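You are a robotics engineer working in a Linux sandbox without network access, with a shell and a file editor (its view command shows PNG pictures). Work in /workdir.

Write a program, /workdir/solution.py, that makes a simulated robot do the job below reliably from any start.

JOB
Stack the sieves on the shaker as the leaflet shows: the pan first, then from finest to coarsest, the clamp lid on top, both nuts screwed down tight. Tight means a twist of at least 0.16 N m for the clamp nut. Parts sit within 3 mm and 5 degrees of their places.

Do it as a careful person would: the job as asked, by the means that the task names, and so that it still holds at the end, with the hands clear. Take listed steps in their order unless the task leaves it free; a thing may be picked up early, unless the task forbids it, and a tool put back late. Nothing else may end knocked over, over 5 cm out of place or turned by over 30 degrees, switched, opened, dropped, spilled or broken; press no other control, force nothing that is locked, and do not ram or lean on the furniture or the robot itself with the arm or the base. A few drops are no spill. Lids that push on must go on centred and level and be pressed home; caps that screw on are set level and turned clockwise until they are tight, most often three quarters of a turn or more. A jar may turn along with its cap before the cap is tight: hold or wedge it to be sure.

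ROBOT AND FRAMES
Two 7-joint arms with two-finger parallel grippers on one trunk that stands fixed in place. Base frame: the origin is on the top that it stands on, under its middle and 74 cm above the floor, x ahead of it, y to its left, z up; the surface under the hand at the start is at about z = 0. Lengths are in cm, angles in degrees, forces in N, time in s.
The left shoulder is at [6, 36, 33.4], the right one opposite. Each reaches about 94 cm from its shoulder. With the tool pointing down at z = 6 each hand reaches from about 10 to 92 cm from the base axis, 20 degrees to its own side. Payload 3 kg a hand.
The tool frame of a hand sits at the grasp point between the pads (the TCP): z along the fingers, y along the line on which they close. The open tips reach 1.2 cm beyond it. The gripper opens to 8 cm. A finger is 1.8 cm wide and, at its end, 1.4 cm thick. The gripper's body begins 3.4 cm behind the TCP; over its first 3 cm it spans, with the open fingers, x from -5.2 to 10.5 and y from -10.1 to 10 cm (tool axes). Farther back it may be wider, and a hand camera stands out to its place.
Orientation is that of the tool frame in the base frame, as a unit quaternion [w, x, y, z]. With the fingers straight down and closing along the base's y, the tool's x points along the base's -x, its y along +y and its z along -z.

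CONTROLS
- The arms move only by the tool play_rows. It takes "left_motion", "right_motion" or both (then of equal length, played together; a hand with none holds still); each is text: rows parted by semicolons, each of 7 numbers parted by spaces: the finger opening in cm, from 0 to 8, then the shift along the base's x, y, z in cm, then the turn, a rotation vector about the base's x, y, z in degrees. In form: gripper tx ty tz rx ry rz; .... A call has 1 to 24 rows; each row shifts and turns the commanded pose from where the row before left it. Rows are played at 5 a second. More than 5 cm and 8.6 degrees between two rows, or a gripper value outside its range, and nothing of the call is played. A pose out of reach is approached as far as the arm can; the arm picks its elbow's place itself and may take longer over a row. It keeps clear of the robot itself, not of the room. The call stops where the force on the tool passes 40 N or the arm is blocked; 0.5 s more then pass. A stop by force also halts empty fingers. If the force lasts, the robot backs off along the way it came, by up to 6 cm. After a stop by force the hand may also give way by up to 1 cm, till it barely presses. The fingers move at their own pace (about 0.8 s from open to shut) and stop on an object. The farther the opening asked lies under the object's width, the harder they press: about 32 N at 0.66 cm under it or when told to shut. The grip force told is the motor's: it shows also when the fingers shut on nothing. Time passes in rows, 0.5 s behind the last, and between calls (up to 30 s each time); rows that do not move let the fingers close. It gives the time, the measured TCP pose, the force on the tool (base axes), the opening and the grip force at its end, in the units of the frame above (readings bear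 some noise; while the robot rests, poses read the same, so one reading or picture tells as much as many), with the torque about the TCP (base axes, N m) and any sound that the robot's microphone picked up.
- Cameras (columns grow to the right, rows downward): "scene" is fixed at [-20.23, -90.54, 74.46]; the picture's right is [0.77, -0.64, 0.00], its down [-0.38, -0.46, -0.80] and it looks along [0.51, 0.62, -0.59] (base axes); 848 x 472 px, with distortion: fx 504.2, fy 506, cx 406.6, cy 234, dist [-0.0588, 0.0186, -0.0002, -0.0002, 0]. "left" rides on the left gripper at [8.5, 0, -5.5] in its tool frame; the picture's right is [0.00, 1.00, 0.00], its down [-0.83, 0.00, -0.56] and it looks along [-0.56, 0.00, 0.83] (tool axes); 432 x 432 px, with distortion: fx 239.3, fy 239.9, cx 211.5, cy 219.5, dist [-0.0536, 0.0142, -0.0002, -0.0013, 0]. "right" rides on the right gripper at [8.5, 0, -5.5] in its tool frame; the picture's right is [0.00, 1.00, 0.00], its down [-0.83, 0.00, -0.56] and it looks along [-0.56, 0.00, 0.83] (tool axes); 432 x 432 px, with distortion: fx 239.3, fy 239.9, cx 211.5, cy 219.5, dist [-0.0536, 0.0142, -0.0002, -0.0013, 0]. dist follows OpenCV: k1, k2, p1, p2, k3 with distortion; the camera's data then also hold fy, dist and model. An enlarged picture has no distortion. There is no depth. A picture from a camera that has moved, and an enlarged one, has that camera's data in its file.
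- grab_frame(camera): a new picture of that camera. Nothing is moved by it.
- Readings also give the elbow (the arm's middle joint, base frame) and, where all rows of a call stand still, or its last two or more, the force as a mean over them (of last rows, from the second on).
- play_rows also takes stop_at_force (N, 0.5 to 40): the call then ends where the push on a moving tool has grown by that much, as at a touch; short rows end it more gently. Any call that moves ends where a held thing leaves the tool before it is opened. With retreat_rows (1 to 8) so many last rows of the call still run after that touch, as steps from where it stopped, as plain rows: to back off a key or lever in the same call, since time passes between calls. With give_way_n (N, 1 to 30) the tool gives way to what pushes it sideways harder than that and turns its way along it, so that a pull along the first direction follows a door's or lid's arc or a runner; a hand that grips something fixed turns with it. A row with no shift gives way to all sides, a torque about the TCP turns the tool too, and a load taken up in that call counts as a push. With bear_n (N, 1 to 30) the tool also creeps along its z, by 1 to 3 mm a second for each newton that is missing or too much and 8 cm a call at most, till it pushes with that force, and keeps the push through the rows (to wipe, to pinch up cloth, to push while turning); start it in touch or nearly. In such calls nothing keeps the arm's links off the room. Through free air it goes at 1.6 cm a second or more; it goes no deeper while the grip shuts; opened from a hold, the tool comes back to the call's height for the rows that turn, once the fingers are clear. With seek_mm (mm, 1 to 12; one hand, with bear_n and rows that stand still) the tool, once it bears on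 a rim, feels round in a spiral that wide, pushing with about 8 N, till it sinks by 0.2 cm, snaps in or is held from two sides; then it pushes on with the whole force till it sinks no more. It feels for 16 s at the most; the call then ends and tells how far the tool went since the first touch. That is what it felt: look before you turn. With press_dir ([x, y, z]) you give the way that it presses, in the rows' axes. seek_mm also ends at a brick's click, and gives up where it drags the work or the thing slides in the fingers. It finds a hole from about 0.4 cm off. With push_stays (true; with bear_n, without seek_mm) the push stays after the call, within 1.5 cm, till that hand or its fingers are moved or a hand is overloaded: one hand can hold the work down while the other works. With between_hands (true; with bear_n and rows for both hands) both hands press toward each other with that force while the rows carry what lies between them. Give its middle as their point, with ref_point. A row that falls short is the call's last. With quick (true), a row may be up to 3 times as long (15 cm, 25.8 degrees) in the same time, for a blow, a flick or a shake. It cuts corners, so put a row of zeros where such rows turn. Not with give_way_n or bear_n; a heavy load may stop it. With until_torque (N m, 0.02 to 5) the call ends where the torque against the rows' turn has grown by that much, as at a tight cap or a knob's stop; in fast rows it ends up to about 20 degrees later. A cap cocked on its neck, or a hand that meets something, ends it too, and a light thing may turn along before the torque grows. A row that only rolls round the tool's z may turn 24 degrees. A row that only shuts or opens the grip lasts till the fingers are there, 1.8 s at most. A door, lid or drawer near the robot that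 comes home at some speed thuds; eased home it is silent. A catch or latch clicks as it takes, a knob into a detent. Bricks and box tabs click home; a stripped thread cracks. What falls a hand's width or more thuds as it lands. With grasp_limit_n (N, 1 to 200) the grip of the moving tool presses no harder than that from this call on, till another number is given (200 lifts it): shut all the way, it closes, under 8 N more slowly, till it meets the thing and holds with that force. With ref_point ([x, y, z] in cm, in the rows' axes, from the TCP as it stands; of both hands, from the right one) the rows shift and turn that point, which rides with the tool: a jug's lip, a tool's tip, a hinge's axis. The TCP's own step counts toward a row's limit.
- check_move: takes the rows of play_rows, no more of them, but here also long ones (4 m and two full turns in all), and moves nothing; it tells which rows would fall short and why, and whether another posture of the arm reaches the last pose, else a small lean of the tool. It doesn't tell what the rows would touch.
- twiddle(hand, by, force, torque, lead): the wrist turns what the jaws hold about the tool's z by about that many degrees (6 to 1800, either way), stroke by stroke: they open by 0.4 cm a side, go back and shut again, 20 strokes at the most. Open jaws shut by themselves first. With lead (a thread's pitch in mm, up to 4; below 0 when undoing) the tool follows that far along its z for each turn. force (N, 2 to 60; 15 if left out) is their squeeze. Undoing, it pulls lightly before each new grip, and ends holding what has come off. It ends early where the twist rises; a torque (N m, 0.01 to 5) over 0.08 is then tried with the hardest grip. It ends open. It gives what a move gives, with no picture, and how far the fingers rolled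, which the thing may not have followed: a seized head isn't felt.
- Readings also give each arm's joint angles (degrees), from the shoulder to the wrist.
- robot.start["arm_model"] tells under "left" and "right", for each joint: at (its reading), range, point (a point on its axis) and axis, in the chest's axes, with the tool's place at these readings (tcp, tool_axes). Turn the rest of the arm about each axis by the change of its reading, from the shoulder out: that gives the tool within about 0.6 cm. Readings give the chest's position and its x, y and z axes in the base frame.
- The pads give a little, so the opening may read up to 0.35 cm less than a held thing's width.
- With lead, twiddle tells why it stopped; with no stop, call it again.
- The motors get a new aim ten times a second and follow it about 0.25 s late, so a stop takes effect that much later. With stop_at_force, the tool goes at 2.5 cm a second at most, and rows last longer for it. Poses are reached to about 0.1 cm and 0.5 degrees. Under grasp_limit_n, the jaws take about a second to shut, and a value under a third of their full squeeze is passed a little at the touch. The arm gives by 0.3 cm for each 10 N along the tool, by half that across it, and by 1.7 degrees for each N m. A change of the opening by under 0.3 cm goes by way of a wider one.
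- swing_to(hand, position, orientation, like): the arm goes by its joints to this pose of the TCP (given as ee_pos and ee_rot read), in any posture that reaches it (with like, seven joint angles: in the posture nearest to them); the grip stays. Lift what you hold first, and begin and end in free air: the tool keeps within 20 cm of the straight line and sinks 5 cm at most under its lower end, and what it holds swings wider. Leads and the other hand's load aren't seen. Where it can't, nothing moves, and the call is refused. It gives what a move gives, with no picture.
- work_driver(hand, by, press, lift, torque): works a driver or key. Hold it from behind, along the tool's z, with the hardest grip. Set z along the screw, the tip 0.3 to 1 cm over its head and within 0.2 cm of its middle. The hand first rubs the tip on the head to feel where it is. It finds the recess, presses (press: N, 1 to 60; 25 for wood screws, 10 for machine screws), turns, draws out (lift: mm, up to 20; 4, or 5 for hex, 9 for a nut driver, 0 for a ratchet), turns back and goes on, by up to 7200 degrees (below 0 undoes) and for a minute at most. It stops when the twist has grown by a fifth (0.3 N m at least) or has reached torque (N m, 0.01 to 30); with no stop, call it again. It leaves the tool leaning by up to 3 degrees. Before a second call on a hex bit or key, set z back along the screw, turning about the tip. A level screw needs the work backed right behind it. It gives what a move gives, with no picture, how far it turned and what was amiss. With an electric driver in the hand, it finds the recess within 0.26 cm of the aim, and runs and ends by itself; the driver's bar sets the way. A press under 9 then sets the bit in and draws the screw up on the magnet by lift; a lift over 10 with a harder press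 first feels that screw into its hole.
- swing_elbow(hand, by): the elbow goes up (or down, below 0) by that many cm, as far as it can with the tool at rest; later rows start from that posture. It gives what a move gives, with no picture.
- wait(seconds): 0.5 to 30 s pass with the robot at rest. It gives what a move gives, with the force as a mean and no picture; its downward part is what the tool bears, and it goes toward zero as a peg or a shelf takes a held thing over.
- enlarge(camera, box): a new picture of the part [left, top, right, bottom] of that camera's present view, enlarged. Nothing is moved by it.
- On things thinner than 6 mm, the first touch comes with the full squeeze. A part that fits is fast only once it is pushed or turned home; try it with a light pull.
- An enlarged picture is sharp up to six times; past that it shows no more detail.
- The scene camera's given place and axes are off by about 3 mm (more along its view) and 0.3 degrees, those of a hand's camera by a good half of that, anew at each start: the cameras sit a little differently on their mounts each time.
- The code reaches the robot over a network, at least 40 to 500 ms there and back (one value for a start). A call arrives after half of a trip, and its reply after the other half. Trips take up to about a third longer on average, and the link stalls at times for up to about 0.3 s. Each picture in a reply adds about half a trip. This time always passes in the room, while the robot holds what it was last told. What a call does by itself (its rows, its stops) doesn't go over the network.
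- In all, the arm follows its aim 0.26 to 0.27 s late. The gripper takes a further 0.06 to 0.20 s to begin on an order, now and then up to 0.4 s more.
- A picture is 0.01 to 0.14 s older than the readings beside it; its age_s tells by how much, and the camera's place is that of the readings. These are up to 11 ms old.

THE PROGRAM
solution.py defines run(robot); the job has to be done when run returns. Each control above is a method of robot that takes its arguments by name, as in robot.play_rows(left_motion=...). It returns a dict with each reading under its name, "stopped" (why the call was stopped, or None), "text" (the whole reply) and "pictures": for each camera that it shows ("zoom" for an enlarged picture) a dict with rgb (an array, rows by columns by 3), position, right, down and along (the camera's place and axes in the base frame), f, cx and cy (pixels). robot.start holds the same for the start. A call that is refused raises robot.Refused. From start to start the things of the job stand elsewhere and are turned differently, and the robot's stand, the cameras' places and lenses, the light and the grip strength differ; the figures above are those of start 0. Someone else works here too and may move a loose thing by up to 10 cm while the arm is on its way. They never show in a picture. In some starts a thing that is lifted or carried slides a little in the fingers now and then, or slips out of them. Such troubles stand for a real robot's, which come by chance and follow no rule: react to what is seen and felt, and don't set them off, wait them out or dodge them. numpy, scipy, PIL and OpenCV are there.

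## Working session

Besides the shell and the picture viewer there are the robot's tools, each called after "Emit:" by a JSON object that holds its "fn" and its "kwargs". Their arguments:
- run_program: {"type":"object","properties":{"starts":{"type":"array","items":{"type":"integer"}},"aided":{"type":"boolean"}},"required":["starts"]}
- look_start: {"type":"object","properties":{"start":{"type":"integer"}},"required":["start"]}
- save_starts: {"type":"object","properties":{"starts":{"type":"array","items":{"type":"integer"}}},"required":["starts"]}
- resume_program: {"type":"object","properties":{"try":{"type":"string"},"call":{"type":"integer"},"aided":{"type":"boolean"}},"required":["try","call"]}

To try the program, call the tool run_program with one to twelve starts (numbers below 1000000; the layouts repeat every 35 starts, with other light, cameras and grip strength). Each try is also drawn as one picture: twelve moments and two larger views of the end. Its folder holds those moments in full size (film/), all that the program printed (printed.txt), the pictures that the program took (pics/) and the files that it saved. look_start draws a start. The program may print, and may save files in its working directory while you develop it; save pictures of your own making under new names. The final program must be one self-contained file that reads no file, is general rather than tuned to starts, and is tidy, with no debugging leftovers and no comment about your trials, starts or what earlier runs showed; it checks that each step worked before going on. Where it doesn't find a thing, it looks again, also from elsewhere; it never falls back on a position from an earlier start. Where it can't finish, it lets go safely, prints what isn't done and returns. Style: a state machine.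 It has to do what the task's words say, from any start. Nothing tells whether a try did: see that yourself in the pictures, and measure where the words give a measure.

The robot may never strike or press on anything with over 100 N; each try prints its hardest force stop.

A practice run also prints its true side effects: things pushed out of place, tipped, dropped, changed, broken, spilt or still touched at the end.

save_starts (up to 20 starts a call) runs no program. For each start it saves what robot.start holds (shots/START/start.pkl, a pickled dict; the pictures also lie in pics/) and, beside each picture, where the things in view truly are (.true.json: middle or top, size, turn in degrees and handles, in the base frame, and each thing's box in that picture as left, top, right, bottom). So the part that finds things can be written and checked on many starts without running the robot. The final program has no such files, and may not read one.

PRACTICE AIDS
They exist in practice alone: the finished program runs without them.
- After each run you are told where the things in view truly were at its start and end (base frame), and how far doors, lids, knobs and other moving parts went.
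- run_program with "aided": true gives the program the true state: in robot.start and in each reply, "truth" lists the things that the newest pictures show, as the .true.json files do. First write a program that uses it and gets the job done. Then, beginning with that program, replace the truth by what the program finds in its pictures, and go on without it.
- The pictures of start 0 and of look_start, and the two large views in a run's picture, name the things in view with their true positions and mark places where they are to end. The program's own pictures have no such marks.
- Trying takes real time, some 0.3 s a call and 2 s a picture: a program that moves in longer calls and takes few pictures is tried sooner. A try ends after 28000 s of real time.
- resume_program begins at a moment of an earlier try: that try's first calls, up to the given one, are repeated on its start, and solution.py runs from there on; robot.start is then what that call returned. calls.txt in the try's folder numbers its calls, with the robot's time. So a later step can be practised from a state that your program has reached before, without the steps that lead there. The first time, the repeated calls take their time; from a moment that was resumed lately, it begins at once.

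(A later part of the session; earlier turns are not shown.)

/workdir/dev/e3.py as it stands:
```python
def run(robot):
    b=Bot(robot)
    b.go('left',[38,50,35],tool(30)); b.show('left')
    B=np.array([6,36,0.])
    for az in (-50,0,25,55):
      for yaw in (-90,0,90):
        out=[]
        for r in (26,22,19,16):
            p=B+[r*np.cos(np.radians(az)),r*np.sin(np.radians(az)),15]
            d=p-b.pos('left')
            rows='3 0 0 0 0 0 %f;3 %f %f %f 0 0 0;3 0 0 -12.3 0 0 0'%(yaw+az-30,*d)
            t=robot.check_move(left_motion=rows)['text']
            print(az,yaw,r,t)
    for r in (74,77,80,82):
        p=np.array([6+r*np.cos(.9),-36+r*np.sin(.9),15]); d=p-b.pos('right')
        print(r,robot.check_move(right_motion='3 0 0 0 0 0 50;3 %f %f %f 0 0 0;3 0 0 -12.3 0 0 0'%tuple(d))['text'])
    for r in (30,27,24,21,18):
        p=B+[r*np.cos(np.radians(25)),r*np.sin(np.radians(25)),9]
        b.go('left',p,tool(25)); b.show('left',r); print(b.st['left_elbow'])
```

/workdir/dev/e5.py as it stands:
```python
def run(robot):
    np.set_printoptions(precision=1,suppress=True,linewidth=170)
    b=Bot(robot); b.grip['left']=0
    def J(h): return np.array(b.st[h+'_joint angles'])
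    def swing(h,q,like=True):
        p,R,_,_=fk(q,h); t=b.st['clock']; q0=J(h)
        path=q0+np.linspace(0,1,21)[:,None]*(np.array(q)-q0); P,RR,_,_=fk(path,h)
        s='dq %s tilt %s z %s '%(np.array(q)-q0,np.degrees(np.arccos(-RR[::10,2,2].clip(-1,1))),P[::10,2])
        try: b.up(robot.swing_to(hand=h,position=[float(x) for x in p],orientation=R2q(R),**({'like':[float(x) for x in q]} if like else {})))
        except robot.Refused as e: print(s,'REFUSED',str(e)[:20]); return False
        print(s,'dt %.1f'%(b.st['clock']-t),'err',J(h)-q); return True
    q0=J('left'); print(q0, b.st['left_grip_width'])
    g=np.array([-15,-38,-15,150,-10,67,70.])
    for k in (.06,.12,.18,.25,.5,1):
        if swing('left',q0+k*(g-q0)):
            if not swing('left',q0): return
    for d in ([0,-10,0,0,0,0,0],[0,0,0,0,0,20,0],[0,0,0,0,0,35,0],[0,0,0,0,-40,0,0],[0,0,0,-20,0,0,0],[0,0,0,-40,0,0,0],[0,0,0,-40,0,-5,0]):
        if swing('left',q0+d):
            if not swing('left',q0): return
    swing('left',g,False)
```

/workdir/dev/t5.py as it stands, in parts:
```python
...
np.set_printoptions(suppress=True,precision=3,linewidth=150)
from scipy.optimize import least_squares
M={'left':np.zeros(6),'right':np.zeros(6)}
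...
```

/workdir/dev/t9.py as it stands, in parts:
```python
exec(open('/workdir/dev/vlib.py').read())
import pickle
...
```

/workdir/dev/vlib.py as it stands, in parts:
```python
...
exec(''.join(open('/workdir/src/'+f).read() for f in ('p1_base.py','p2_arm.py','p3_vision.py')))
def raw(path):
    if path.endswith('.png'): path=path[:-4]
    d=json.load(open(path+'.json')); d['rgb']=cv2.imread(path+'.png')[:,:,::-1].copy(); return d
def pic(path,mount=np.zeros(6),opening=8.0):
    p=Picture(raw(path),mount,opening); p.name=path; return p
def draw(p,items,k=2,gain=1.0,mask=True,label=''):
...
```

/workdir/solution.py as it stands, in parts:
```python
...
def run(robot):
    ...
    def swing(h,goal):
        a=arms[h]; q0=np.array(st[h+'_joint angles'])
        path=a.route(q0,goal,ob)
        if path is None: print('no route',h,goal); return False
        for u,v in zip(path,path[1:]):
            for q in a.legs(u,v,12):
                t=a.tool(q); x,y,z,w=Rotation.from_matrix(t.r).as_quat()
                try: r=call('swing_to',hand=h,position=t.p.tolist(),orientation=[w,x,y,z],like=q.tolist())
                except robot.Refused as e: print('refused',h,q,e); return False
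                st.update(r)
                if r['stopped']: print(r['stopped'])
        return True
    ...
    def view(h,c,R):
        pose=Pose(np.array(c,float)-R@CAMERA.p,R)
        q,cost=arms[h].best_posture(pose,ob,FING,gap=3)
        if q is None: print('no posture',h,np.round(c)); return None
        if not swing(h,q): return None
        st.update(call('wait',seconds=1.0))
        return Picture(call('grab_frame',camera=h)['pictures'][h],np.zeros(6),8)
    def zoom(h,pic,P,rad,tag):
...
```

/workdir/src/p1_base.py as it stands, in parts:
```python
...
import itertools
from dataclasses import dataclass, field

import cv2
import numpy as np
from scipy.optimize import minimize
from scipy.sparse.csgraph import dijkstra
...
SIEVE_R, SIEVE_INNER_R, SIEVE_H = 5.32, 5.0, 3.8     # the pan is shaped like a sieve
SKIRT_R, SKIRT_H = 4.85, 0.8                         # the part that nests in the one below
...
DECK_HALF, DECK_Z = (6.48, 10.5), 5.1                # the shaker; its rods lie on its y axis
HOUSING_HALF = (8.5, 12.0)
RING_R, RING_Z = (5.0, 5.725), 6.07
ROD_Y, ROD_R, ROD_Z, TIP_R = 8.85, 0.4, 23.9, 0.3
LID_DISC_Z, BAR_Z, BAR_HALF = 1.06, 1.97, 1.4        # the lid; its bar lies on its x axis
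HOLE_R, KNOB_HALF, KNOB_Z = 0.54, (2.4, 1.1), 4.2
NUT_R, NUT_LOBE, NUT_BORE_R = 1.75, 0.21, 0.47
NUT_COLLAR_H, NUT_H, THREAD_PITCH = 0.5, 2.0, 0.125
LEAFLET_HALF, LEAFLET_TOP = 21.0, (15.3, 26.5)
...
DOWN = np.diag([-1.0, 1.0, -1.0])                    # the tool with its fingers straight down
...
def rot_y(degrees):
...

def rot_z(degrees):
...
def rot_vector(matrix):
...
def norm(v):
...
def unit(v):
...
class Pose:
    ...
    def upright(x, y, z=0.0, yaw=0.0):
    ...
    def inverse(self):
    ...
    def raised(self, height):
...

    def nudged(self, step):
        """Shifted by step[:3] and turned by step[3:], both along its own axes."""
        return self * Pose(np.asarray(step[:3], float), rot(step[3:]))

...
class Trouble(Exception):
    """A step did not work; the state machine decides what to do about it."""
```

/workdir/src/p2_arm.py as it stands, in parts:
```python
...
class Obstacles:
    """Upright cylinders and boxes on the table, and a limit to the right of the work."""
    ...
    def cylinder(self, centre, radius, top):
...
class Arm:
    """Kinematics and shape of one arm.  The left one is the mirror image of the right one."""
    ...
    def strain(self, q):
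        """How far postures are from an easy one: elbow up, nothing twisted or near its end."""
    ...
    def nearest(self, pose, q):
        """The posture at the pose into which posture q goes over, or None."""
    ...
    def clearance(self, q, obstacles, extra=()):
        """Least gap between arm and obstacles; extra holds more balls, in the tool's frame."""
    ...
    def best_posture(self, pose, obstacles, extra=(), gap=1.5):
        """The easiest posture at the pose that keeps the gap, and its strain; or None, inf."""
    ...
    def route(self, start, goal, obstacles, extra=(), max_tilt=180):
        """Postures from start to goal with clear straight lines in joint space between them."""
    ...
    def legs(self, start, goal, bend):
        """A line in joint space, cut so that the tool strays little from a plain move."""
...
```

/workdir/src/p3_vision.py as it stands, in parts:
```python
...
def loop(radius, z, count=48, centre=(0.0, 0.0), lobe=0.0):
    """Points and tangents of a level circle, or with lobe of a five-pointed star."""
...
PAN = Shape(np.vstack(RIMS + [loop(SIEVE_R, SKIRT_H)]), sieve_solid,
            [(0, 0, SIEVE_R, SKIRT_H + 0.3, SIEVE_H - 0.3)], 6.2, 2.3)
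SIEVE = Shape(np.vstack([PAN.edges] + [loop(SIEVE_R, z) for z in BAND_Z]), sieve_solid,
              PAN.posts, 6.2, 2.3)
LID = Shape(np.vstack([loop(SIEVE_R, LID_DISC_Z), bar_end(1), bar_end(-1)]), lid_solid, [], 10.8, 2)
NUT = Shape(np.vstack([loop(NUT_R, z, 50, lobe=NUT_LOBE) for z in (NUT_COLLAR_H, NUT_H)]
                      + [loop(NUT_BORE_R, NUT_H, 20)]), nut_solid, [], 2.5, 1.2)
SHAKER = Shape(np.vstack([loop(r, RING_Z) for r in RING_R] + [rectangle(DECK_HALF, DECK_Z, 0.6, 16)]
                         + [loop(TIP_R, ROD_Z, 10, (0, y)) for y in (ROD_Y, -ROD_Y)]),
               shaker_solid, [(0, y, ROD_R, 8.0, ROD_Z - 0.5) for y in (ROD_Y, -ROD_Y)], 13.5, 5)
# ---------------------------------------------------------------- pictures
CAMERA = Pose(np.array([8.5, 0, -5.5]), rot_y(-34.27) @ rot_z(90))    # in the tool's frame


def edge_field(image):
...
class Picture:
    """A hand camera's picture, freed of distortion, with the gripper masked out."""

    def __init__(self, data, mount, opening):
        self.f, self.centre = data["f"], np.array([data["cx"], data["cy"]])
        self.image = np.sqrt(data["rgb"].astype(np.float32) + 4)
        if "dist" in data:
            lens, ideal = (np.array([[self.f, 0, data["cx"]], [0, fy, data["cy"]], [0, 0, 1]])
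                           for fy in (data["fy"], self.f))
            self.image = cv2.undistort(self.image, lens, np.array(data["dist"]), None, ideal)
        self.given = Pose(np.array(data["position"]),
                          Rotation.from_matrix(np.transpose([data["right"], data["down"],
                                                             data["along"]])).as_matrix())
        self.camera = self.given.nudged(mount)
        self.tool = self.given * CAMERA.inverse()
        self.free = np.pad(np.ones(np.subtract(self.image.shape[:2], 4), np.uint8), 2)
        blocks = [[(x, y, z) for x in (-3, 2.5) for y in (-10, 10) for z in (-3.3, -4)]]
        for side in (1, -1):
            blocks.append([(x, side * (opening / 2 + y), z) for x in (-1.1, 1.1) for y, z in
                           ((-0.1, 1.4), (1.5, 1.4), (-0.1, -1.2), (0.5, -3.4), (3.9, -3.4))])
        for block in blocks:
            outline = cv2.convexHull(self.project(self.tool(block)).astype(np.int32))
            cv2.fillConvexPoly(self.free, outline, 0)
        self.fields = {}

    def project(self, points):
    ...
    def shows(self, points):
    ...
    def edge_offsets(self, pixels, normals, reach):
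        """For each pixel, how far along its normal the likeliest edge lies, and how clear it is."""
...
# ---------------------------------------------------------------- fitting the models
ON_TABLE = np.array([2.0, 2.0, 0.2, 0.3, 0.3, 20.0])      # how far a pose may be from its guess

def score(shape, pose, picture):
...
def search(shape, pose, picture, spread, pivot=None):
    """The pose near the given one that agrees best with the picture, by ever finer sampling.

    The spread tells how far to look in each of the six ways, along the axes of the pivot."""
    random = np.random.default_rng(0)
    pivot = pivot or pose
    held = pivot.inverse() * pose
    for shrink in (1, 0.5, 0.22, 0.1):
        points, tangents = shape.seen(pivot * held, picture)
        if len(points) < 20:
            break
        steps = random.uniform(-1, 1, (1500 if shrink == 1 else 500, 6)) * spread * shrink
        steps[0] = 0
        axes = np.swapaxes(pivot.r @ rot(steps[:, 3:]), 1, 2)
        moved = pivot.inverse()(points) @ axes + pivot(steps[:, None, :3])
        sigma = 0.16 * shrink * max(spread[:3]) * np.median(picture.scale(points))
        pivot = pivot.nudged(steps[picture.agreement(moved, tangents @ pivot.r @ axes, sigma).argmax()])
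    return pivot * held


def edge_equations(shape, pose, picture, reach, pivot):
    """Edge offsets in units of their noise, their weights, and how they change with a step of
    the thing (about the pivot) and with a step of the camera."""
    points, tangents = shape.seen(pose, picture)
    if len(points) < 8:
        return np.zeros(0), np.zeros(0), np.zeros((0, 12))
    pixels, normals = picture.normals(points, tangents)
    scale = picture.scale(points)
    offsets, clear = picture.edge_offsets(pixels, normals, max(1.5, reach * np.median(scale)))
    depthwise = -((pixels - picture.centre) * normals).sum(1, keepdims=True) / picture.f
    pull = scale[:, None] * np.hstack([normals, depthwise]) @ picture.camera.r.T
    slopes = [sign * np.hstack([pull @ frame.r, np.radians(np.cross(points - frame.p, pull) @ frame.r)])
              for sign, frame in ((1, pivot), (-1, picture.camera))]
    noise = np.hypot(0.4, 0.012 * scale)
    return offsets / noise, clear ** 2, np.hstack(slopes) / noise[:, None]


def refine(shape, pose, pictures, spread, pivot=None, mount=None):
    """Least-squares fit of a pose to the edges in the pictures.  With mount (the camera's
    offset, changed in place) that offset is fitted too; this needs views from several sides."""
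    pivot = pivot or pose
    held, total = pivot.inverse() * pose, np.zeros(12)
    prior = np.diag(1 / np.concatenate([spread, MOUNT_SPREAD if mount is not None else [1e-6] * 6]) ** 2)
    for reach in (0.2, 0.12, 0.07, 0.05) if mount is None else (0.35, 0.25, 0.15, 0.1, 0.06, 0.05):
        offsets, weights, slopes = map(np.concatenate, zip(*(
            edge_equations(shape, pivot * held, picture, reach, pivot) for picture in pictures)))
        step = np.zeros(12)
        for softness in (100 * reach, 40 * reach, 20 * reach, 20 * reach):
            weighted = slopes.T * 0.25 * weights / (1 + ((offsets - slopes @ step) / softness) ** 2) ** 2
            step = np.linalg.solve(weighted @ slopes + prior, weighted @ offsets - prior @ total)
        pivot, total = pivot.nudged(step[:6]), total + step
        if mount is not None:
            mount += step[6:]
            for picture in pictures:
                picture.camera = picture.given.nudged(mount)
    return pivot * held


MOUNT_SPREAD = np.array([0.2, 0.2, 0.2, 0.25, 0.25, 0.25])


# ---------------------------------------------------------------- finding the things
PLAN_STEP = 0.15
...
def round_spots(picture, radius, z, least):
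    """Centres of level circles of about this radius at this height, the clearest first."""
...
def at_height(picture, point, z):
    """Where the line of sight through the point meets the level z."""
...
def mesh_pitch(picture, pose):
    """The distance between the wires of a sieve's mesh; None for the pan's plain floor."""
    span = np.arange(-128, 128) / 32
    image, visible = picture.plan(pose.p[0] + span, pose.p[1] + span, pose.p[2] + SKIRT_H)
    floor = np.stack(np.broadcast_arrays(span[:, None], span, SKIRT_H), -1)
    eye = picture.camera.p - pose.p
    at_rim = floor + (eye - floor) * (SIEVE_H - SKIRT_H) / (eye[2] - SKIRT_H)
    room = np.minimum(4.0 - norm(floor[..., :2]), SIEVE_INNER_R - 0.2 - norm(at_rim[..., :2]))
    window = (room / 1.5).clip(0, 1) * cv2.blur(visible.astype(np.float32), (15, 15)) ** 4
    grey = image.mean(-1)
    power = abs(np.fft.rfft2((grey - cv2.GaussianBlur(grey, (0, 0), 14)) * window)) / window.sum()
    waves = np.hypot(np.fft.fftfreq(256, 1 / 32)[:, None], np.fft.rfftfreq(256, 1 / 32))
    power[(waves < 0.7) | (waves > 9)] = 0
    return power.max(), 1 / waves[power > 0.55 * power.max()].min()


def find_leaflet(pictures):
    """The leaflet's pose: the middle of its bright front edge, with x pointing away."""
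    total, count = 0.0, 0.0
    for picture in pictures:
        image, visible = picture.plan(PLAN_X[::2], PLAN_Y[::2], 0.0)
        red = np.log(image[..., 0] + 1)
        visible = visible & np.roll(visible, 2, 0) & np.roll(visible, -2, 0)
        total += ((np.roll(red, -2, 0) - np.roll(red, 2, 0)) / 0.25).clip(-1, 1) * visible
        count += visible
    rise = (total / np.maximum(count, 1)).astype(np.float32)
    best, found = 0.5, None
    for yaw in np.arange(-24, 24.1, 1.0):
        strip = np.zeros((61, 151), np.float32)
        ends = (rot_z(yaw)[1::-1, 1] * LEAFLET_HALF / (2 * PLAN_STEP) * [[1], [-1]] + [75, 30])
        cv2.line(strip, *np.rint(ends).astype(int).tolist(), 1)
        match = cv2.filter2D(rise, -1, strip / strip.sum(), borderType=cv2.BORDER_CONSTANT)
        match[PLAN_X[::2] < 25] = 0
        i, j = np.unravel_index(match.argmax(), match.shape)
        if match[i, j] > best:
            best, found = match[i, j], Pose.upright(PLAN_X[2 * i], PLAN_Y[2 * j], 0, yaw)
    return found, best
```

View /workdir/v.png

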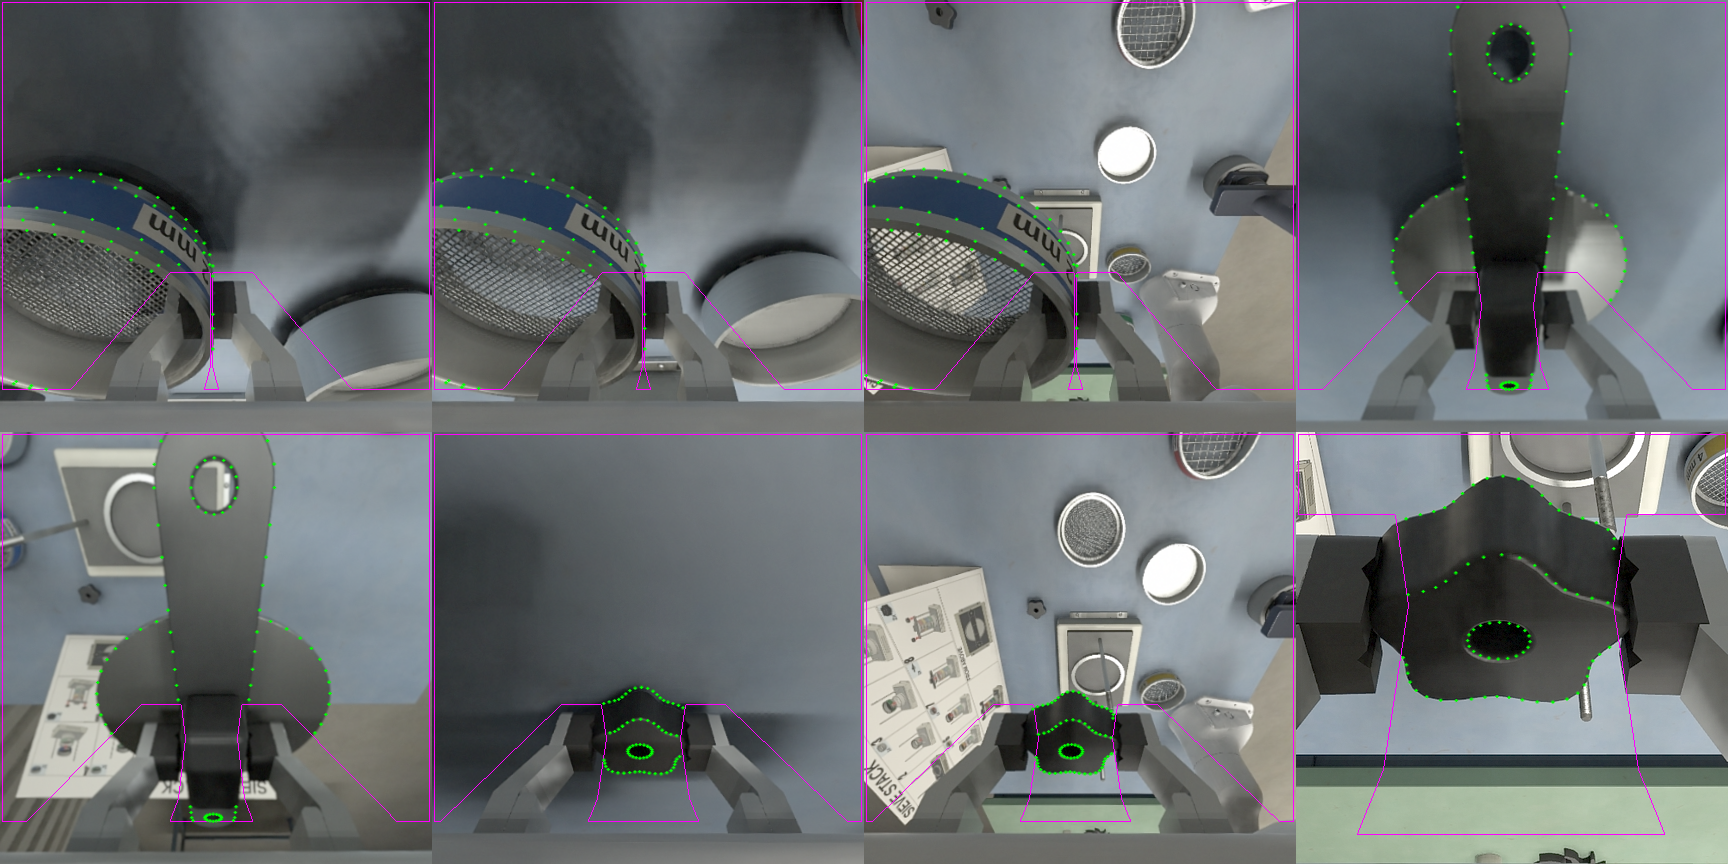

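```bash
cd /workdir && python - <<'E'
s=open('src/p3_vision.py').read()
a=s.index('def edge_equations'); b=s.index('# ---------------------------------------------------------------- finding the things')
s=s[:a]+'''def edge_equations(shape, pose, picture, reach, pivot):
    """Edge offsets in units of their noise, their weights, and their slopes for a step."""
    points, tangents = shape.seen(pose, picture)
    if len(points) < 8:
        return np.zeros(0), np.zeros(0), np.zeros((0, 6))
    pixels, normals = picture.normals(points, tangents)
    scale = picture.scale(points)
    offsets, clear = picture.edge_offsets(pixels, normals, max(1.5, reach * np.median(scale)))
    depthwise = -((pixels - picture.centre) * normals).sum(1, keepdims=True) / picture.f
    pull = scale[:, None] * np.hstack([normals, depthwise]) @ picture.camera.r.T
    slopes = np.hstack([pull @ pivot.r, np.radians(np.cross(points - pivot.p, pull) @ pivot.r)])
    noise = np.hypot(0.4, 0.012 * scale)
    return offsets / noise, clear ** 2, slopes / noise[:, None]


def refine(shape, pose, pictures, spread, pivot=None):
    """Robust least-squares fit of a nearly right pose to the edges in the pictures."""
    pivot = pivot or pose
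    held, total, prior = pivot.inverse() * pose, np.zeros(6), np.diag(1 / np.square(spread))
    for reach in (0.2, 0.12, 0.07, 0.05):
        offsets, weights, slopes = map(np.concatenate, zip(*(
            edge_equations(shape, pivot * held, picture, reach, pivot) for picture in pictures)))
        step = np.zeros(6)
        for soft in np.array([100, 40, 20, 20]) * reach:
            weighted = slopes.T * weights / (2 + 2 * ((offsets - slopes @ step) / soft) ** 2) ** 2
            step = np.linalg.solve(weighted @ slopes + prior, weighted @ offsets - prior @ total)
        pivot, total = pivot.nudged(step), total + step
    return pivot * held


def locate(shape, guess, picture, spread):
    """The pose of an upright thing near the guess, and how well it fits."""
    pose = refine(shape, search(shape, guess, picture, spread), [picture], UPRIGHT)
    return pose, score(shape, pose, picture)


def calibrate(views, guess):
    """The camera's offset on its mount and the shaker's pose that best explain the views, each
    of them a camera's given pose and the shaker's pose as seen from there."""
    marks = np.array([[0, y, z] for y in (ROD_Y, -ROD_Y) for z in (RING_Z, ROD_Z)]
                     + [[x, 0, RING_Z] for x in (6, -6)])

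    def errors(v):
        shaker = Pose.upright(*v[6:])
        return np.concatenate([((given.nudged(v[:6]) * seen)(marks) - shaker(marks)).ravel() / 0.04
                               for given, seen in views] + [v[:6] / 0.2, [v[8] / 0.1]])

    fit = least_squares(errors, [0] * 6 + [*guess.p[:2], 0, guess.yaw], loss="soft_l1")
    return fit.x[:6], Pose.upright(*fit.x[6:]), 0.04 * np.sqrt(np.mean(fit.fun ** 2))


'''+s[b:]
s=s.replace('ON_TABLE = np.array([2.0, 2.0, 0.2, 0.3, 0.3, 20.0])      # how far a pose may be from its guess','UPRIGHT = (2.0, 2.0, 0.15, 0.3, 0.3, 20.0)      # how far a fit may shift and turn a standing thing')
s=s.replace('(3.9, -3.4)','(3.3, -3.4)')
s=s.replace('def __init__(self, data, mount, opening):','def __init__(self, data, seat, mount, opening):')
s=s.replace('''        self.given = Pose(np.array(data["position"]),
                          Rotation.from_matrix(np.transpose([data["right"], data["down"],
                                                             data["along"]])).as_matrix())
''','''        self.given = camera_pose(data)
''')
s=s.replace('self.tool = self.given * CAMERA.inverse()','self.tool = self.given * seat.inverse()')
s=s.replace('''CAMERA = Pose(np.array([8.5, 0, -5.5]), rot_y(-34.27) @ rot_z(90))    # in the tool's frame
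''','''def camera_pose(data):
    axes = np.transpose([data["right"], data["down"], data["along"]])
    return Pose(np.array(data["position"], float), Rotation.from_matrix(axes).as_matrix())
''')
s=s.replace('''    return power.max(), 1 / waves[power > 0.55 * power.max()].min()''','''    return 1 / waves[power > 0.3 * power.max()].min() if power.max() > 0.04 else 0.0''')
s=s.replace("None for the pan's plain floor","0 for the pan's plain floor")
s=s.replace('    return found, best\n','    return found\n')
s=s.replace('random.uniform(-1, 1, (1500 if shrink == 1 else 500, 6)) * spread * shrink','random.uniform(-shrink, shrink, (1500 if shrink == 1 else 500, 6)) * spread')
open('src/p3_vision.py','w').write(s)
s=open('src/p1_base.py').read()
s=s.replace('from scipy.optimize import minimize','from scipy.optimize import least_squares').replace('from dataclasses import dataclass, field','from dataclasses import dataclass\nfrom enum import Enum')
s=s.replace('''    def nudged(self''','''    def turned(self, yaw):
        return Pose(self.p, rot_z(yaw) @ self.r)

    def levelled(self):
        return Pose.upright(*self.p, self.yaw)

    def nudged(self''')
open('src/p1_base.py','w').write(s)
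s=open('dev/vlib.py').read()
s=s.replace("def raw(path)","CAMERA = Pose(np.array([8.5, 0, -5.5]), rot_y(-34.27) @ rot_z(90))\nON_TABLE=UPRIGHT\ndef raw(path)").replace("Picture(raw(path),mount,opening)","Picture(raw(path),CAMERA,mount,opening)")
open('dev/vlib.py','w').write(s)
E
cat > src/p4_hand.py <<'E'


# ---------------------------------------------------------------- a hand
def finger_balls(opening):
    return [[0, side * (opening / 2 + y), z, radius] for side in (1, -1)
            for y, z, radius in ((0.7, 0.3, 1.1), (1.5, -2.0, 1.5))]


class Hand:
    """One arm with its gripper and its camera."""

    def __init__(self, robot, name):
        self.robot, self.name = robot, name
        self.arm = Arm(name, robot.start)
        self.read(robot.start)
        self.order = 8.0                # the opening that is asked of the fingers
        self.seat = self.pose.inverse() * camera_pose(robot.start["pictures"][name])
        self.mount = np.zeros(6)        # how far the camera is off its given place
        self.shaker = None              # the shaker's pose as this arm measures it
        self.view = None

    def read(self, reply):
        w, x, y, z = reply[f"{self.name}_ee_rot"]
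        self.pose = Pose(np.array(reply[f"{self.name}_ee_pos"], float),
                         Rotation.from_quat([x, y, z, w]).as_matrix())
        self.q = np.array(reply[f"{self.name}_joint angles"], float)
        self.opening = reply[f"{self.name}_grip_width"]
        self.force = np.array(reply[f"{self.name}_force"], float)
        self.torque = np.array(reply[f"{self.name}_torque"], float)
        return reply

    def wait(self, seconds=0.5):
        self.read(self.robot.wait(seconds=seconds))

    def play(self, rows, **options):
        """Plays rows of shift and turn; returns why they were stopped, if they were."""
        text = ";".join(" ".join(f"{v:.4f}" for v in (self.order, *row)) for row in rows)
        return self.read(self.robot.play_rows(**{f"{self.name}_motion": text}, **options))["stopped"]

    def set_fingers(self, opening, **options):
        self.order = opening
        self.play(np.zeros((4, 6)), **options)

    def move(self, target, pace=2.0, **options):
        step = np.r_[target.p - self.pose.p, rot_vector(target.r @ self.pose.r.T)]
        count = int(np.clip(np.ceil(max(norm(step[:3]) / pace, norm(step[3:]) / 4)), 1, 24))
        return self.play([step / count] * count, **options)

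    def go(self, target, **options):
        """A straight move that is to touch nothing."""
        stopped = self.move(target, **options)
        if stopped or norm(target.p - self.pose.p) > 1.0:
            raise Trouble(f"the {self.name} hand did not get through ({stopped})")

    def settle(self, target):
        """Goes to a pose close by, as exactly as the arm can."""
        for _ in range(5):
            if norm(target.p - self.pose.p) < 0.035 and norm(rot_vector(target.r @ self.pose.r.T)) < 0.2:
                break
            self.go(target, pace=0.5)

    def swing(self, goal, obstacles, load=()):
        """Goes to a posture, round the obstacles; load holds balls that cover what it carries."""
        carrying = len(load) > 0
        extra = [*finger_balls(self.opening), *load]
        path = self.arm.route(self.q, goal, obstacles, extra, 45 if carrying else 180)
        if path is None:
            raise Trouble(f"the {self.name} arm finds no free way")
        for start, end in zip(path, path[1:]):
            for q in self.arm.legs(start, end, 2.5 if carrying else 12):
                pose = self.arm.tool(q)
                x, y, z, w = Rotation.from_matrix(pose.r).as_quat()
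                reply = self.read(self.robot.swing_to(hand=self.name, position=pose.p.tolist(),
                                                      orientation=[w, x, y, z], like=q.tolist()))
                if reply["stopped"]:
                    raise Trouble(f"the {self.name} arm was stopped ({reply['stopped']})")

    def look(self):
        self.wait()
        data = self.robot.grab_frame(camera=self.name)["pictures"][self.name]
        self.view = Picture(data, self.seat, self.mount, self.opening)
        self.barrel = data["dist"][0]
        return self.view

    def zoom(self, point, radius):
        """An enlarged part of the last view, round a ball."""
        view = self.view
        offset = view.project(point) - view.centre
        size = np.array(view.image.shape[1::-1])
        half = np.clip(1.08 * radius * view.scale(point) * np.hypot(1, norm(offset) / view.f),
                       size[0] / 12, size.min() / 2 - 1)
        middle = view.centre + offset * (1 + self.barrel * (norm(offset) / view.f) ** 2)
        middle = middle.clip(half, size - half)
        box = [int(v) for v in (*(middle - half), *(middle + half))]
        data = self.robot.enlarge(camera=self.name, box=box)["pictures"]["zoom"]
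        return Picture(data, self.seat, self.mount, self.opening)

    def close_up(self, shape, pose):
        return self.zoom(pose([0, 0, shape.middle]), shape.size)
E
cat > src/p5_job.py <<'E'


# ---------------------------------------------------------------- how each kind of thing is handled
@dataclass(eq=False)
class Kind:
    name: str
    shape: Shape
    count: int              # how many of them the job needs
    circle: tuple           # radius and height of the circle by which it is spotted
    period: float           # the turn after which it looks the same; 0 if it is round
    grips: list             # its possible poses in the tool's frame
    opening: float          # of the fingers, before and after the grip
    width: tuple            # the range of openings at which the fingers hold it
    balls: list             # (x, y, z, radius): they cover it

    def turns(self):
        return np.arange(0, 360, self.period or 15)


WALL_R = (SIEVE_R + SIEVE_INNER_R) / 2
RIM_BALLS = [[x, y, z, 2.3] for x, y, z, *_ in loop(3.6, 1.9, 10)]
SIEVES = Kind("sieve", PAN, 5, (WALL_R, SIEVE_H), 0,
              [Pose(np.array([0, y, 2.9]), DOWN) for y in (WALL_R, -WALL_R)], 3.0, (0.12, 0.9),
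              RIM_BALLS)
LIDS = Kind("lid", LID, 1, (WALL_R, LID_DISC_Z), 180, [Pose(3.5 * Z, DOWN)], 5.0, (1.6, 2.5),
            RIM_BALLS + [[x, 0, 1.5, 1.6] for x in (-9, -7, 7, 9)])
NUTS = Kind("nut", NUT, 2, (NUT_R, NUT_H), 72, [Pose(1.9 * Z, rot_z(180) @ DOWN)], 6.0, (3.0, 4.1),
            [[0, 0, 1, 2.2]])


@dataclass(eq=False)
class Thing:
    kind: Kind
    pose: Pose
    pitch: float = 0.0      # of a sieve's mesh; 0 for the pan

    @property
    def shape(self):
        return SIEVE if self.pitch else self.kind.shape

    @property
    def name(self):
        if self.kind is not SIEVES:
            return self.kind.name
        return f"sieve with wires {10 * self.pitch:.1f} mm apart" if self.pitch else "pan"


@dataclass
class Plan:
    hand: Hand
    grip: Pose              # the thing in the tool's frame
    pick: Pose              # the thing on the table, turned to suit the grip
    place: Pose             # the thing in its place
    pick_q: np.ndarray      # the arm's postures above both
    place_q: np.ndarray


class State(Enum):
    SURVEY = "survey"
    CALIBRATE = "calibrate"
    PLAN = "choose"
    APPROACH = "approach"
    GRASP = "grasp"
    CARRY = "carry"
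    SEAT = "seat"
    SCREW = "screw"
    RELEASE = "release"
    CHECK = "check"
    RECOVER = "recover"
    PARK = "park"
    DONE = "done"


HOVER = 9.0                 # how far above its grip the hand looks at a thing
OVER_RODS = ROD_Z + 3.0     # the height of a carried thing's underside above the shaker
STACK_STEP = SIEVE_H - SKIRT_H
SURVEY_VIEWS = [("left", 43, 12), ("left", 43, 42), ("right", 43, -12), ("right", 43, -40)]
CALIBRATION_VIEWS = [(-45, 10), (0, 34), (45, 0), (90, 34), (135, 10), (90, -15), (45, 45)]


# ---------------------------------------------------------------- the job
class Job:
    def __init__(self, robot):
        self.robot = robot
        self.hands = {name: Hand(robot, name) for name in ("left", "right")}
        self.shaker = self.leaflet = None
        self.loose, self.placed = [], []
        self.thing = self.plan = self.hand = None
        self.grip = None                # the held thing in the tool's frame
        self.troubles = 0

    def run(self):
        state = State.SURVEY
        while state is not State.DONE:
            try:
                state = getattr(self, state.value)()
            except (Trouble, self.robot.Refused) as trouble:
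                print(f"{state.name}: {trouble}")
                return

    # ------------------------------------------------------------ what is where
    def obstacles(self, hand, without=None):
        things = [thing for thing in self.loose if thing is not without]
        found = Obstacles(min([-53] + [thing.pose.p[1] - 16 for thing in self.loose]))
        found.cylinder((0, 0), 6.5, 25)
        found.box(Pose(np.array([-7.0, 0, 50]), rot_y(-12)), (4, 5, 50))
        for other in self.hands.values():
            if other is not hand:
                found.cylinder(other.arm.shoulder, 10, 75)
        if self.shaker is None or self.leaflet is None:
            found.box(Pose.upright(55, 0), (35, 50, LEAFLET_TOP[1]))
            return found
        shaker = hand.shaker or self.shaker
        found.box(shaker, (*HOUSING_HALF, DECK_Z))
        found.cylinder(shaker.p, RING_R[1], RING_Z + STACK_STEP * min(5, len(self.placed)))
        for y in (ROD_Y, -ROD_Y):
            found.cylinder(shaker([0, y, 0]), ROD_R, ROD_Z)
        if len(self.placed) > SIEVES.count:
            found.box(shaker.raised(ROD_Z - 1), (2, ROD_Y + 2, 1.6))
        lean = np.degrees(np.arctan2(*LEAFLET_TOP))
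        face = Pose(np.array([LEAFLET_TOP[0], 0, LEAFLET_TOP[1]]) / 2, rot_y(lean))
        found.box(self.leaflet * face, (0.5, LEAFLET_HALF + 1, norm(face.p)))
        found.box(self.leaflet * Pose.upright(LEAFLET_TOP[0] + 2, 0), (2, LEAFLET_HALF + 1, LEAFLET_TOP[1]))
        for thing in things:
            if thing.kind is NUTS:
                found.cylinder(thing.pose.p, NUT_R + NUT_LOBE, NUT_H)
            elif thing.kind is SIEVES:
                found.cylinder(thing.pose.p, SIEVE_R, SIEVE_H)
            else:
                found.cylinder(thing.pose.p, SIEVE_R, LID_DISC_Z)
                found.box(thing.pose, (ROD_Y + BAR_HALF, BAR_HALF, BAR_Z))
                found.box(thing.pose, (*KNOB_HALF, KNOB_Z))
        return found

    def missing(self, kind):
        return kind.count - sum(thing.kind is kind for thing in self.loose + self.placed)

    def target(self, hand):
        """Where the next thing belongs, and the turns about z in which it may be put there."""
        level = len(self.placed)
        if level <= SIEVES.count:
            pose = hand.shaker.raised(RING_Z - SKIRT_H + STACK_STEP * level)
            return pose, np.arange(0, 360, 10) if level < SIEVES.count else (90, -90)
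        side = 1 if level == SIEVES.count + 1 else -1
        return hand.shaker * Pose.upright(0, side * ROD_Y, ROD_Z), np.arange(0, 360, 20)

    # ------------------------------------------------------------ looking
    def take(self, hand):
        """Makes this hand the working one; the other waits out of the way."""
        for other in self.hands.values():
            if other is not hand and norm(other.q - Arm.PARKED) > 20:
                other.swing(Arm.PARKED, self.obstacles(other))
        self.hand = hand

    def view_from(self, hand, position, turn):
        """A picture with the camera at the position; None if the arm can't get there."""
        pose = Pose(position - turn @ hand.seat.p, turn)
        obstacles = self.obstacles(hand)
        q, _ = hand.arm.best_posture(pose, obstacles, finger_balls(8), gap=3)
        if q is None:
            return None
        self.take(hand)
        hand.swing(q, obstacles)
        return hand.look()

    def taken(self, spot, radius):
        """Whether something that is known already stands in the way of a thing at the spot."""
        if self.shaker and (abs(self.shaker.inverse()(spot)[:2]) < HOUSING_HALF).all():
            return True
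        return any(norm((thing.pose.p - spot)[:2]) < radius + thing.kind.circle[0] - 1.5
                   for thing in self.loose)

    def identify(self, hand, shape, spot, height, turn):
        """The pose of the shape whose circle was seen at the spot, if a close-up confirms it."""
        guess = Pose.upright(*at_height(hand.view, spot, height)[:2])
        guess = search(shape, guess, hand.view, (0.6, 0.6, 0, 0, 0, turn / 2))
        outline = guess(loop(shape.size * 0.8, shape.middle)[:, :3])
        if score(shape, guess, hand.view) < 0.5 or hand.view.shows(outline).mean() < 0.8:
            return None, None
        picture = hand.close_up(shape, guess)
        pose, fit = locate(shape, guess, picture, (0.4, 0.4, 0.3, 0, 0, turn / 30))
        return (pose.levelled(), picture) if fit > 0.66 else (None, None)

    def scan(self, hand):
        """Notes the things of the job that the hand's last view shows."""
        spots = round_spots(hand.view, WALL_R, SIEVE_H, 0.2)
        for spot in spots:
            if self.shaker is None:
                self.shaker, _ = self.identify(hand, SHAKER, spot, RING_Z, 180)
        for kind in (SIEVES, LIDS, NUTS):
            radius, height = kind.circle
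            for spot in round_spots(hand.view, radius, height, 0.15) if kind is NUTS else spots:
                if self.missing(kind) and not self.taken(spot, radius):
                    pose, picture = self.identify(hand, kind.shape, spot, height, kind.period)
                    if pose and not self.taken(pose.p, radius):
                        pitch = mesh_pitch(picture, pose) if kind is SIEVES else 0.0
                        self.loose.append(Thing(kind, pose, pitch))

    def feel_grip(self):
        """Checks that the thing is in the fingers and measures how it lies there."""
        hand, thing = self.hand, self.thing
        picture = hand.look()
        if not thing.kind.width[0] < hand.opening < thing.kind.width[1]:
            raise Trouble(f"the {thing.name} is not in the fingers")
        if thing.kind is NUTS:
            return
        pose = search(thing.shape, picture.tool * self.grip, picture, (0.4, 0.1, 0.6, 0, 6, 0), picture.tool)
        pose = refine(thing.shape, pose, [picture], (0.3, 0.1, 0.5, 1, 5, 1), picture.tool)
        if score(thing.shape, pose, picture) < 0.5:
            raise Trouble(f"the {thing.name} does not lie in the fingers as it should")
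        self.grip = picture.tool.inverse() * pose

    # ------------------------------------------------------------ planning
    def best_way_down(self, hand, poses, heights, obstacles, opening):
        """Of the tool poses, the one that the arm can come down on most easily: its index, its
        cost and the posture at the top of the way."""
        arm, extra = hand.arm, finger_balls(opening)
        best = None, np.inf, None
        for index, pose in enumerate(poses):
            q, cost = arm.best_posture(pose, obstacles, extra, gap=0.5)
            for height in heights:
                if cost < best[1]:
                    q = arm.nearest(pose.raised(height), q)
                    room = -1 if q is None else arm.clearance(q, obstacles, extra)
                    cost += np.inf if room < 0.5 else (arm.strain(q) + 0.4 * max(0, 4 - room)) / len(heights)
            if cost < best[1]:
                best = index, cost, q
        return best

    def plans(self, thing):
        """Ways to take the thing to its place, with their costs."""
        kind = thing.kind
        for hand, grip in itertools.product(self.hands.values(), kind.grips):
            obstacles = self.obstacles(hand, without=thing)
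            picks = [thing.pose.turned(yaw) for yaw in kind.turns()]
            i, pick_cost, pick_q = self.best_way_down(
                hand, [pose * grip.inverse() for pose in picks], (HOVER / 2, HOVER), obstacles, kind.opening)
            if i is None:
                continue
            target, turns = self.target(hand)
            places = [target.turned(yaw) for yaw in turns]
            j, place_cost, place_q = self.best_way_down(
                hand, [pose * grip.inverse() for pose in places],
                np.linspace(0, OVER_RODS - target.p[2], 4)[1:], obstacles, kind.opening)
            if j is not None:
                yield (pick_cost + place_cost + 0.3 * (hand is not self.hand),
                       Plan(hand, grip, picks[i], places[j], pick_q, place_q))

    def load(self, grip):
        balls = np.array(self.thing.kind.balls)
        return np.c_[grip(balls[:, :3]), balls[:, 3]]

    # ------------------------------------------------------------ the states
    def survey(self):
        views = []
        for name, x, y in SURVEY_VIEWS:
            hand = self.hands[name]
            if self.view_from(hand, np.array([x, y, 55.0]), rot_y(30) @ DOWN):
                views.append(hand.view)
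                self.scan(hand)
        self.leaflet = self.leaflet or find_leaflet(views)
        if self.shaker is None or self.leaflet is None or any(map(self.missing, (SIEVES, LIDS, NUTS))):
            raise Trouble("not all things were found")
        return State.CALIBRATE

    def calibrate(self):
        for hand in sorted(self.hands.values(), key=lambda hand: hand is not self.hand):
            views = []
            for yaw, pitch in CALIBRATION_VIEWS:
                turn = rot_z(hand.arm.side * yaw) @ rot_y(pitch) @ DOWN
                sight = turn @ hand.seat.r @ unit(np.array([0, -0.15, 1]))
                if len(views) == 5 or not self.view_from(hand, self.shaker([0, 0, 8]) - 41 * sight, turn):
                    continue
                whole = hand.close_up(SHAKER, self.shaker)
                pose = search(SHAKER, self.shaker, whole, (0.8, 0.8, 0.6, 0, 0, 1))
                tips = [hand.zoom(tip, 2.5) for tip in pose([[0, y, ROD_Z - 1] for y in (ROD_Y, -ROD_Y)])
                        if hand.view.shows(tip)]
                pose = refine(SHAKER, pose, [whole, *tips], (2, 2, 2, 0.3, 0.3, 5))
                if score(SHAKER, pose, whole) > 0.6:
                    views.append((whole.given, whole.camera.inverse() * pose))
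            hand.mount, hand.shaker, error = calibrate(views, self.shaker)
            if len(views) < 4 or error > 0.06:
                raise Trouble(f"the {hand.name} camera's views of the shaker disagree")
        return State.PLAN

    def choose(self):
        if not self.loose:
            return State.PARK
        order = [SIEVES, LIDS, NUTS]
        self.thing = min(self.loose, key=lambda thing: (order.index(thing.kind), thing.pitch))
        for _, plan in sorted(self.plans(self.thing), key=lambda option: option[0]):
            extra = [*finger_balls(0), *self.load(plan.grip)]
            obstacles = self.obstacles(plan.hand, without=self.thing)
            if plan.hand.arm.route(plan.pick_q, plan.place_q, obstacles, extra, 45) is not None:
                self.plan = plan
                return State.APPROACH
        raise Trouble(f"neither arm can take the {self.thing.name} to its place")

    def approach(self):
        thing, plan, hand = self.thing, self.plan, self.plan.hand
        self.take(hand)
        hand.swing(plan.pick_q, self.obstacles(hand))
        picture = hand.look()
        if thing.kind is NUTS:
            picture = hand.zoom(plan.pick([0, 0, 1]), 3.5)
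        pose, fit = locate(thing.shape, plan.pick, picture, (0.9, 0.9, 0.1, 0, 0, thing.kind.period and 4))
        if fit < 0.5:
            raise Trouble(f"the {thing.name} is not where it was")
        thing.pose = plan.pick = pose.levelled()
        return State.GRASP

    def grasp(self):
        thing, plan, hand = self.thing, self.plan, self.hand
        tool = plan.pick * plan.grip.inverse()
        hand.order = thing.kind.opening
        hand.go(tool.raised(4))
        hand.settle(tool.raised(4))
        hand.go(tool, stop_at_force=6)
        hand.settle(tool)
        hand.set_fingers(0)
        self.grip = hand.pose.inverse() * plan.pick
        self.feel_grip()
        hand.go(tool.raised(HOVER), pace=1.0)
        self.feel_grip()
        return State.CARRY

    def carry(self):
        hand = self.hand
        hand.swing(self.plan.place_q, self.obstacles(hand, without=self.thing), self.load(self.grip))
        self.feel_grip()
        return State.SCREW if self.thing.kind is NUTS else State.SEAT

    def seat(self):
        hand, place = self.hand, self.plan.place
        mouth = SKIRT_H if self.thing.kind is SIEVES else ROD_Z - LID_DISC_Z - place.p[2]
        hand.go(place.raised(OVER_RODS - place.p[2]) * self.grip.inverse())
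        hand.go(place.raised(mouth + 1.0) * self.grip.inverse(), stop_at_force=8)
        self.feel_grip()
        hand.settle(place.raised(mouth + 0.4) * self.grip.inverse())
        hand.move(place.raised(-0.4) * self.grip.inverse(), pace=0.2, stop_at_force=5)
        if (hand.pose * self.grip).p[2] > place.p[2] + 0.25:
            raise Trouble(f"the {self.thing.name} does not go home")
        return State.RELEASE

    def screw(self):
        raise Trouble("not written")

    def release(self):
        hand = self.hand
        hand.set_fingers(self.thing.kind.opening)
        self.grip = None
        hand.go(hand.pose.raised(3), stop_at_force=6)
        hand.go(Pose(np.r_[hand.pose.p[:2], OVER_RODS + 4], hand.pose.r))
        return State.CHECK

    def check(self):
        hand, thing = self.hand, self.thing
        hand.set_fingers(8)
        picture = hand.look()
        pose = search(thing.shape, self.plan.place, picture, (0.3, 0.3, 0.5, 0, 0, 0))
        thing.pose = refine(thing.shape, pose, [picture], (1, 1, 1, 3, 3, 3))
        self.loose.remove(thing)
        self.placed.append(thing)
        return State.PLAN

    def park(self):
        for hand in self.hands.values():
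            self.take(hand)
        return State.DONE


def run(robot):
    Job(robot).run()
E
cat > dev/debug.py <<'E'


# ================= development logging
import pickle, time
np.set_printoptions(suppress=True, precision=2, linewidth=200)
_LOG = open('log.txt', 'w', buffering=1)
def _log(*a): print(*a, file=_LOG)
def _ps(p): return '%s r%s' % (p.p, rot_vector(p.r).round(1))
_N = [0]
class _Robot:
    def __init__(s, r): s._r = r; s.start = r.start; s.Refused = r.Refused
    def __getattr__(s, name):
        f = getattr(s._r, name)
        def g(**k):
            r = f(**k); _N[0] += 1
            if name in ('grab_frame', 'enlarge', 'wait'): return r
            h = k.get('hand') or ('left' if 'left_motion' in k else 'right')
            extra = [l for l in r['text'].split('\n') if not l.startswith(('clock', 'left_', 'right_', 'chest', 'left j', 'right j', 'truth'))]
            opt = {a: b for a, b in k.items() if a not in ('left_motion', 'right_motion', 'position', 'orientation', 'like', 'hand')}
            _log('   #%d %.0fs %s %s %s p%s F%s T%s w%s q%s %s' % (_N[0], r['clock'], name, h[0], opt or '', r[h + '_ee_pos'], r[h + '_force'], r[h + '_torque'], r[h + '_grip_width'], np.round(r[h + '_joint angles']).astype(int).tolist(), extra or ''))
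            return r
        return g
def _wrap(name):
    f = getattr(Job, name)
    def g(self, *a, **k):
        t = time.time(); _log('%s begins after call %d' % (name.upper(), _N[0]))
        try: return f(self, *a, **k)
        except Exception as e: _log('  !!', name, repr(e)); raise
        finally:
            if name == 'survey': _log('  shaker', self.shaker and _ps(self.shaker), 'leaflet', self.leaflet and _ps(self.leaflet), [(t.name, t.pose.p) for t in self.loose])
            if name == 'choose' and self.plan: p = self.plan; _log('  plan', self.thing.name, p.hand.name, 'grip', p.grip.p, 'pick', _ps(p.pick), p.pick_q.round(), 'place', _ps(p.place), p.place_q.round(), '%.1fs' % (time.time() - t))
            if name == 'approach': _log('  pick', _ps(self.plan.pick))
            if name == 'check': _log('  placed', self.thing.name, _ps(self.plan.place.inverse() * self.thing.pose))
            try: pickle.dump({k: (h.mount, h.seat.p, h.seat.r, h.shaker and (h.shaker.p, h.shaker.r)) for k, h in self.hands.items()}, open('hands.pkl', 'wb'))
            except Exception: pass
    setattr(Job, name, g)
for _s in State:
    if hasattr(Job, _s.value): _wrap(_s.value)
_fg = Job.feel_grip
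def _feel(self, *a, **k):
    r = _fg(self, *a, **k); g = self.grip
    _log('  grip', g.p, rot_vector(g.r @ self.plan.grip.r.T), 'w', self.hand.opening, 'score %.2f' % score(self.thing.shape, self.hand.view.tool * g, self.hand.view), 'tool-reading', self.hand.view.tool.p - self.hand.pose.p)
    return r
Job.feel_grip = _feel
_cal = calibrate
def calibrate(views, guess):
    r = _cal(views, guess); _log('  calibration', len(views), r[0].round(3), _ps(r[1]), '%.3f' % r[2]); return r
def run(robot):
    Job(_Robot(robot)).run()
E
cat > mk.sh <<'E'
#!/bin/bash
# mk.sh [extra files]: build solution.py
cd /workdir; cat src/p1_base.py src/p2_arm.py src/p3_vision.py src/p4_hand.py src/p5_job.py "$@" > solution.py; python -c "import solution" 
E
chmod +x mk.sh; ./mk.sh dev/debug.py; rm -f log.txt
```

```text
(no output)
```

Emit:
{"fn": "run_program", "kwargs": {"starts": [3]}}

```text
start 3: the program ran to its end; ended at 133 s after 123 calls; force stops 0; side effects: sieve pan is still touched; picture: runs/015_start3/film.png
truly, at the start (base frame, cm): sieve pan middle [18.8, -3.1, 1.9], turned -27.0 degrees; finest sieve middle [17.3, 52.0, 1.9], turned -67.0 degrees; fine sieve middle [38.1, -24.6, 1.9], turned -44.0 degrees; coarse sieve middle [22.3, 29.8, 1.9], turned -177.0 degrees; coarsest sieve middle [48.8, 6.9, 1.9], turned 166.0 degrees; clamp lid middle [42.6, 41.8, 2.1], turned -73.0 degrees; clamp nut middle [44.0, -9.7, 1.0], turned -82.0 degrees; clamp nut middle [33.9, -10.0, 1.0], turned -27.0 degrees; leaflet middle [66.7, 15.0, 13.3], turned -90.0 degrees
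truly, at the end (base frame, cm): sieve pan middle [35.1, 14.8, 8.0], turned -38.0 degrees; finest sieve middle [17.3, 52.0, 1.9], turned -67.0 degrees; fine sieve middle [38.1, -24.6, 1.9], turned -44.0 degrees; coarse sieve middle [22.3, 29.8, 1.9], turned -177.0 degrees; coarsest sieve middle [48.8, 6.9, 1.9], turned 166.0 degrees; clamp nut middle [44.0, -9.7, 1.0], turned -82.0 degrees; clamp nut middle [33.9, -10.0, 1.0], turned -27.0 degrees; leaflet middle [66.7, 15.0, 13.3], turned -90.0 degrees
SEAT: the pan does not go home
```

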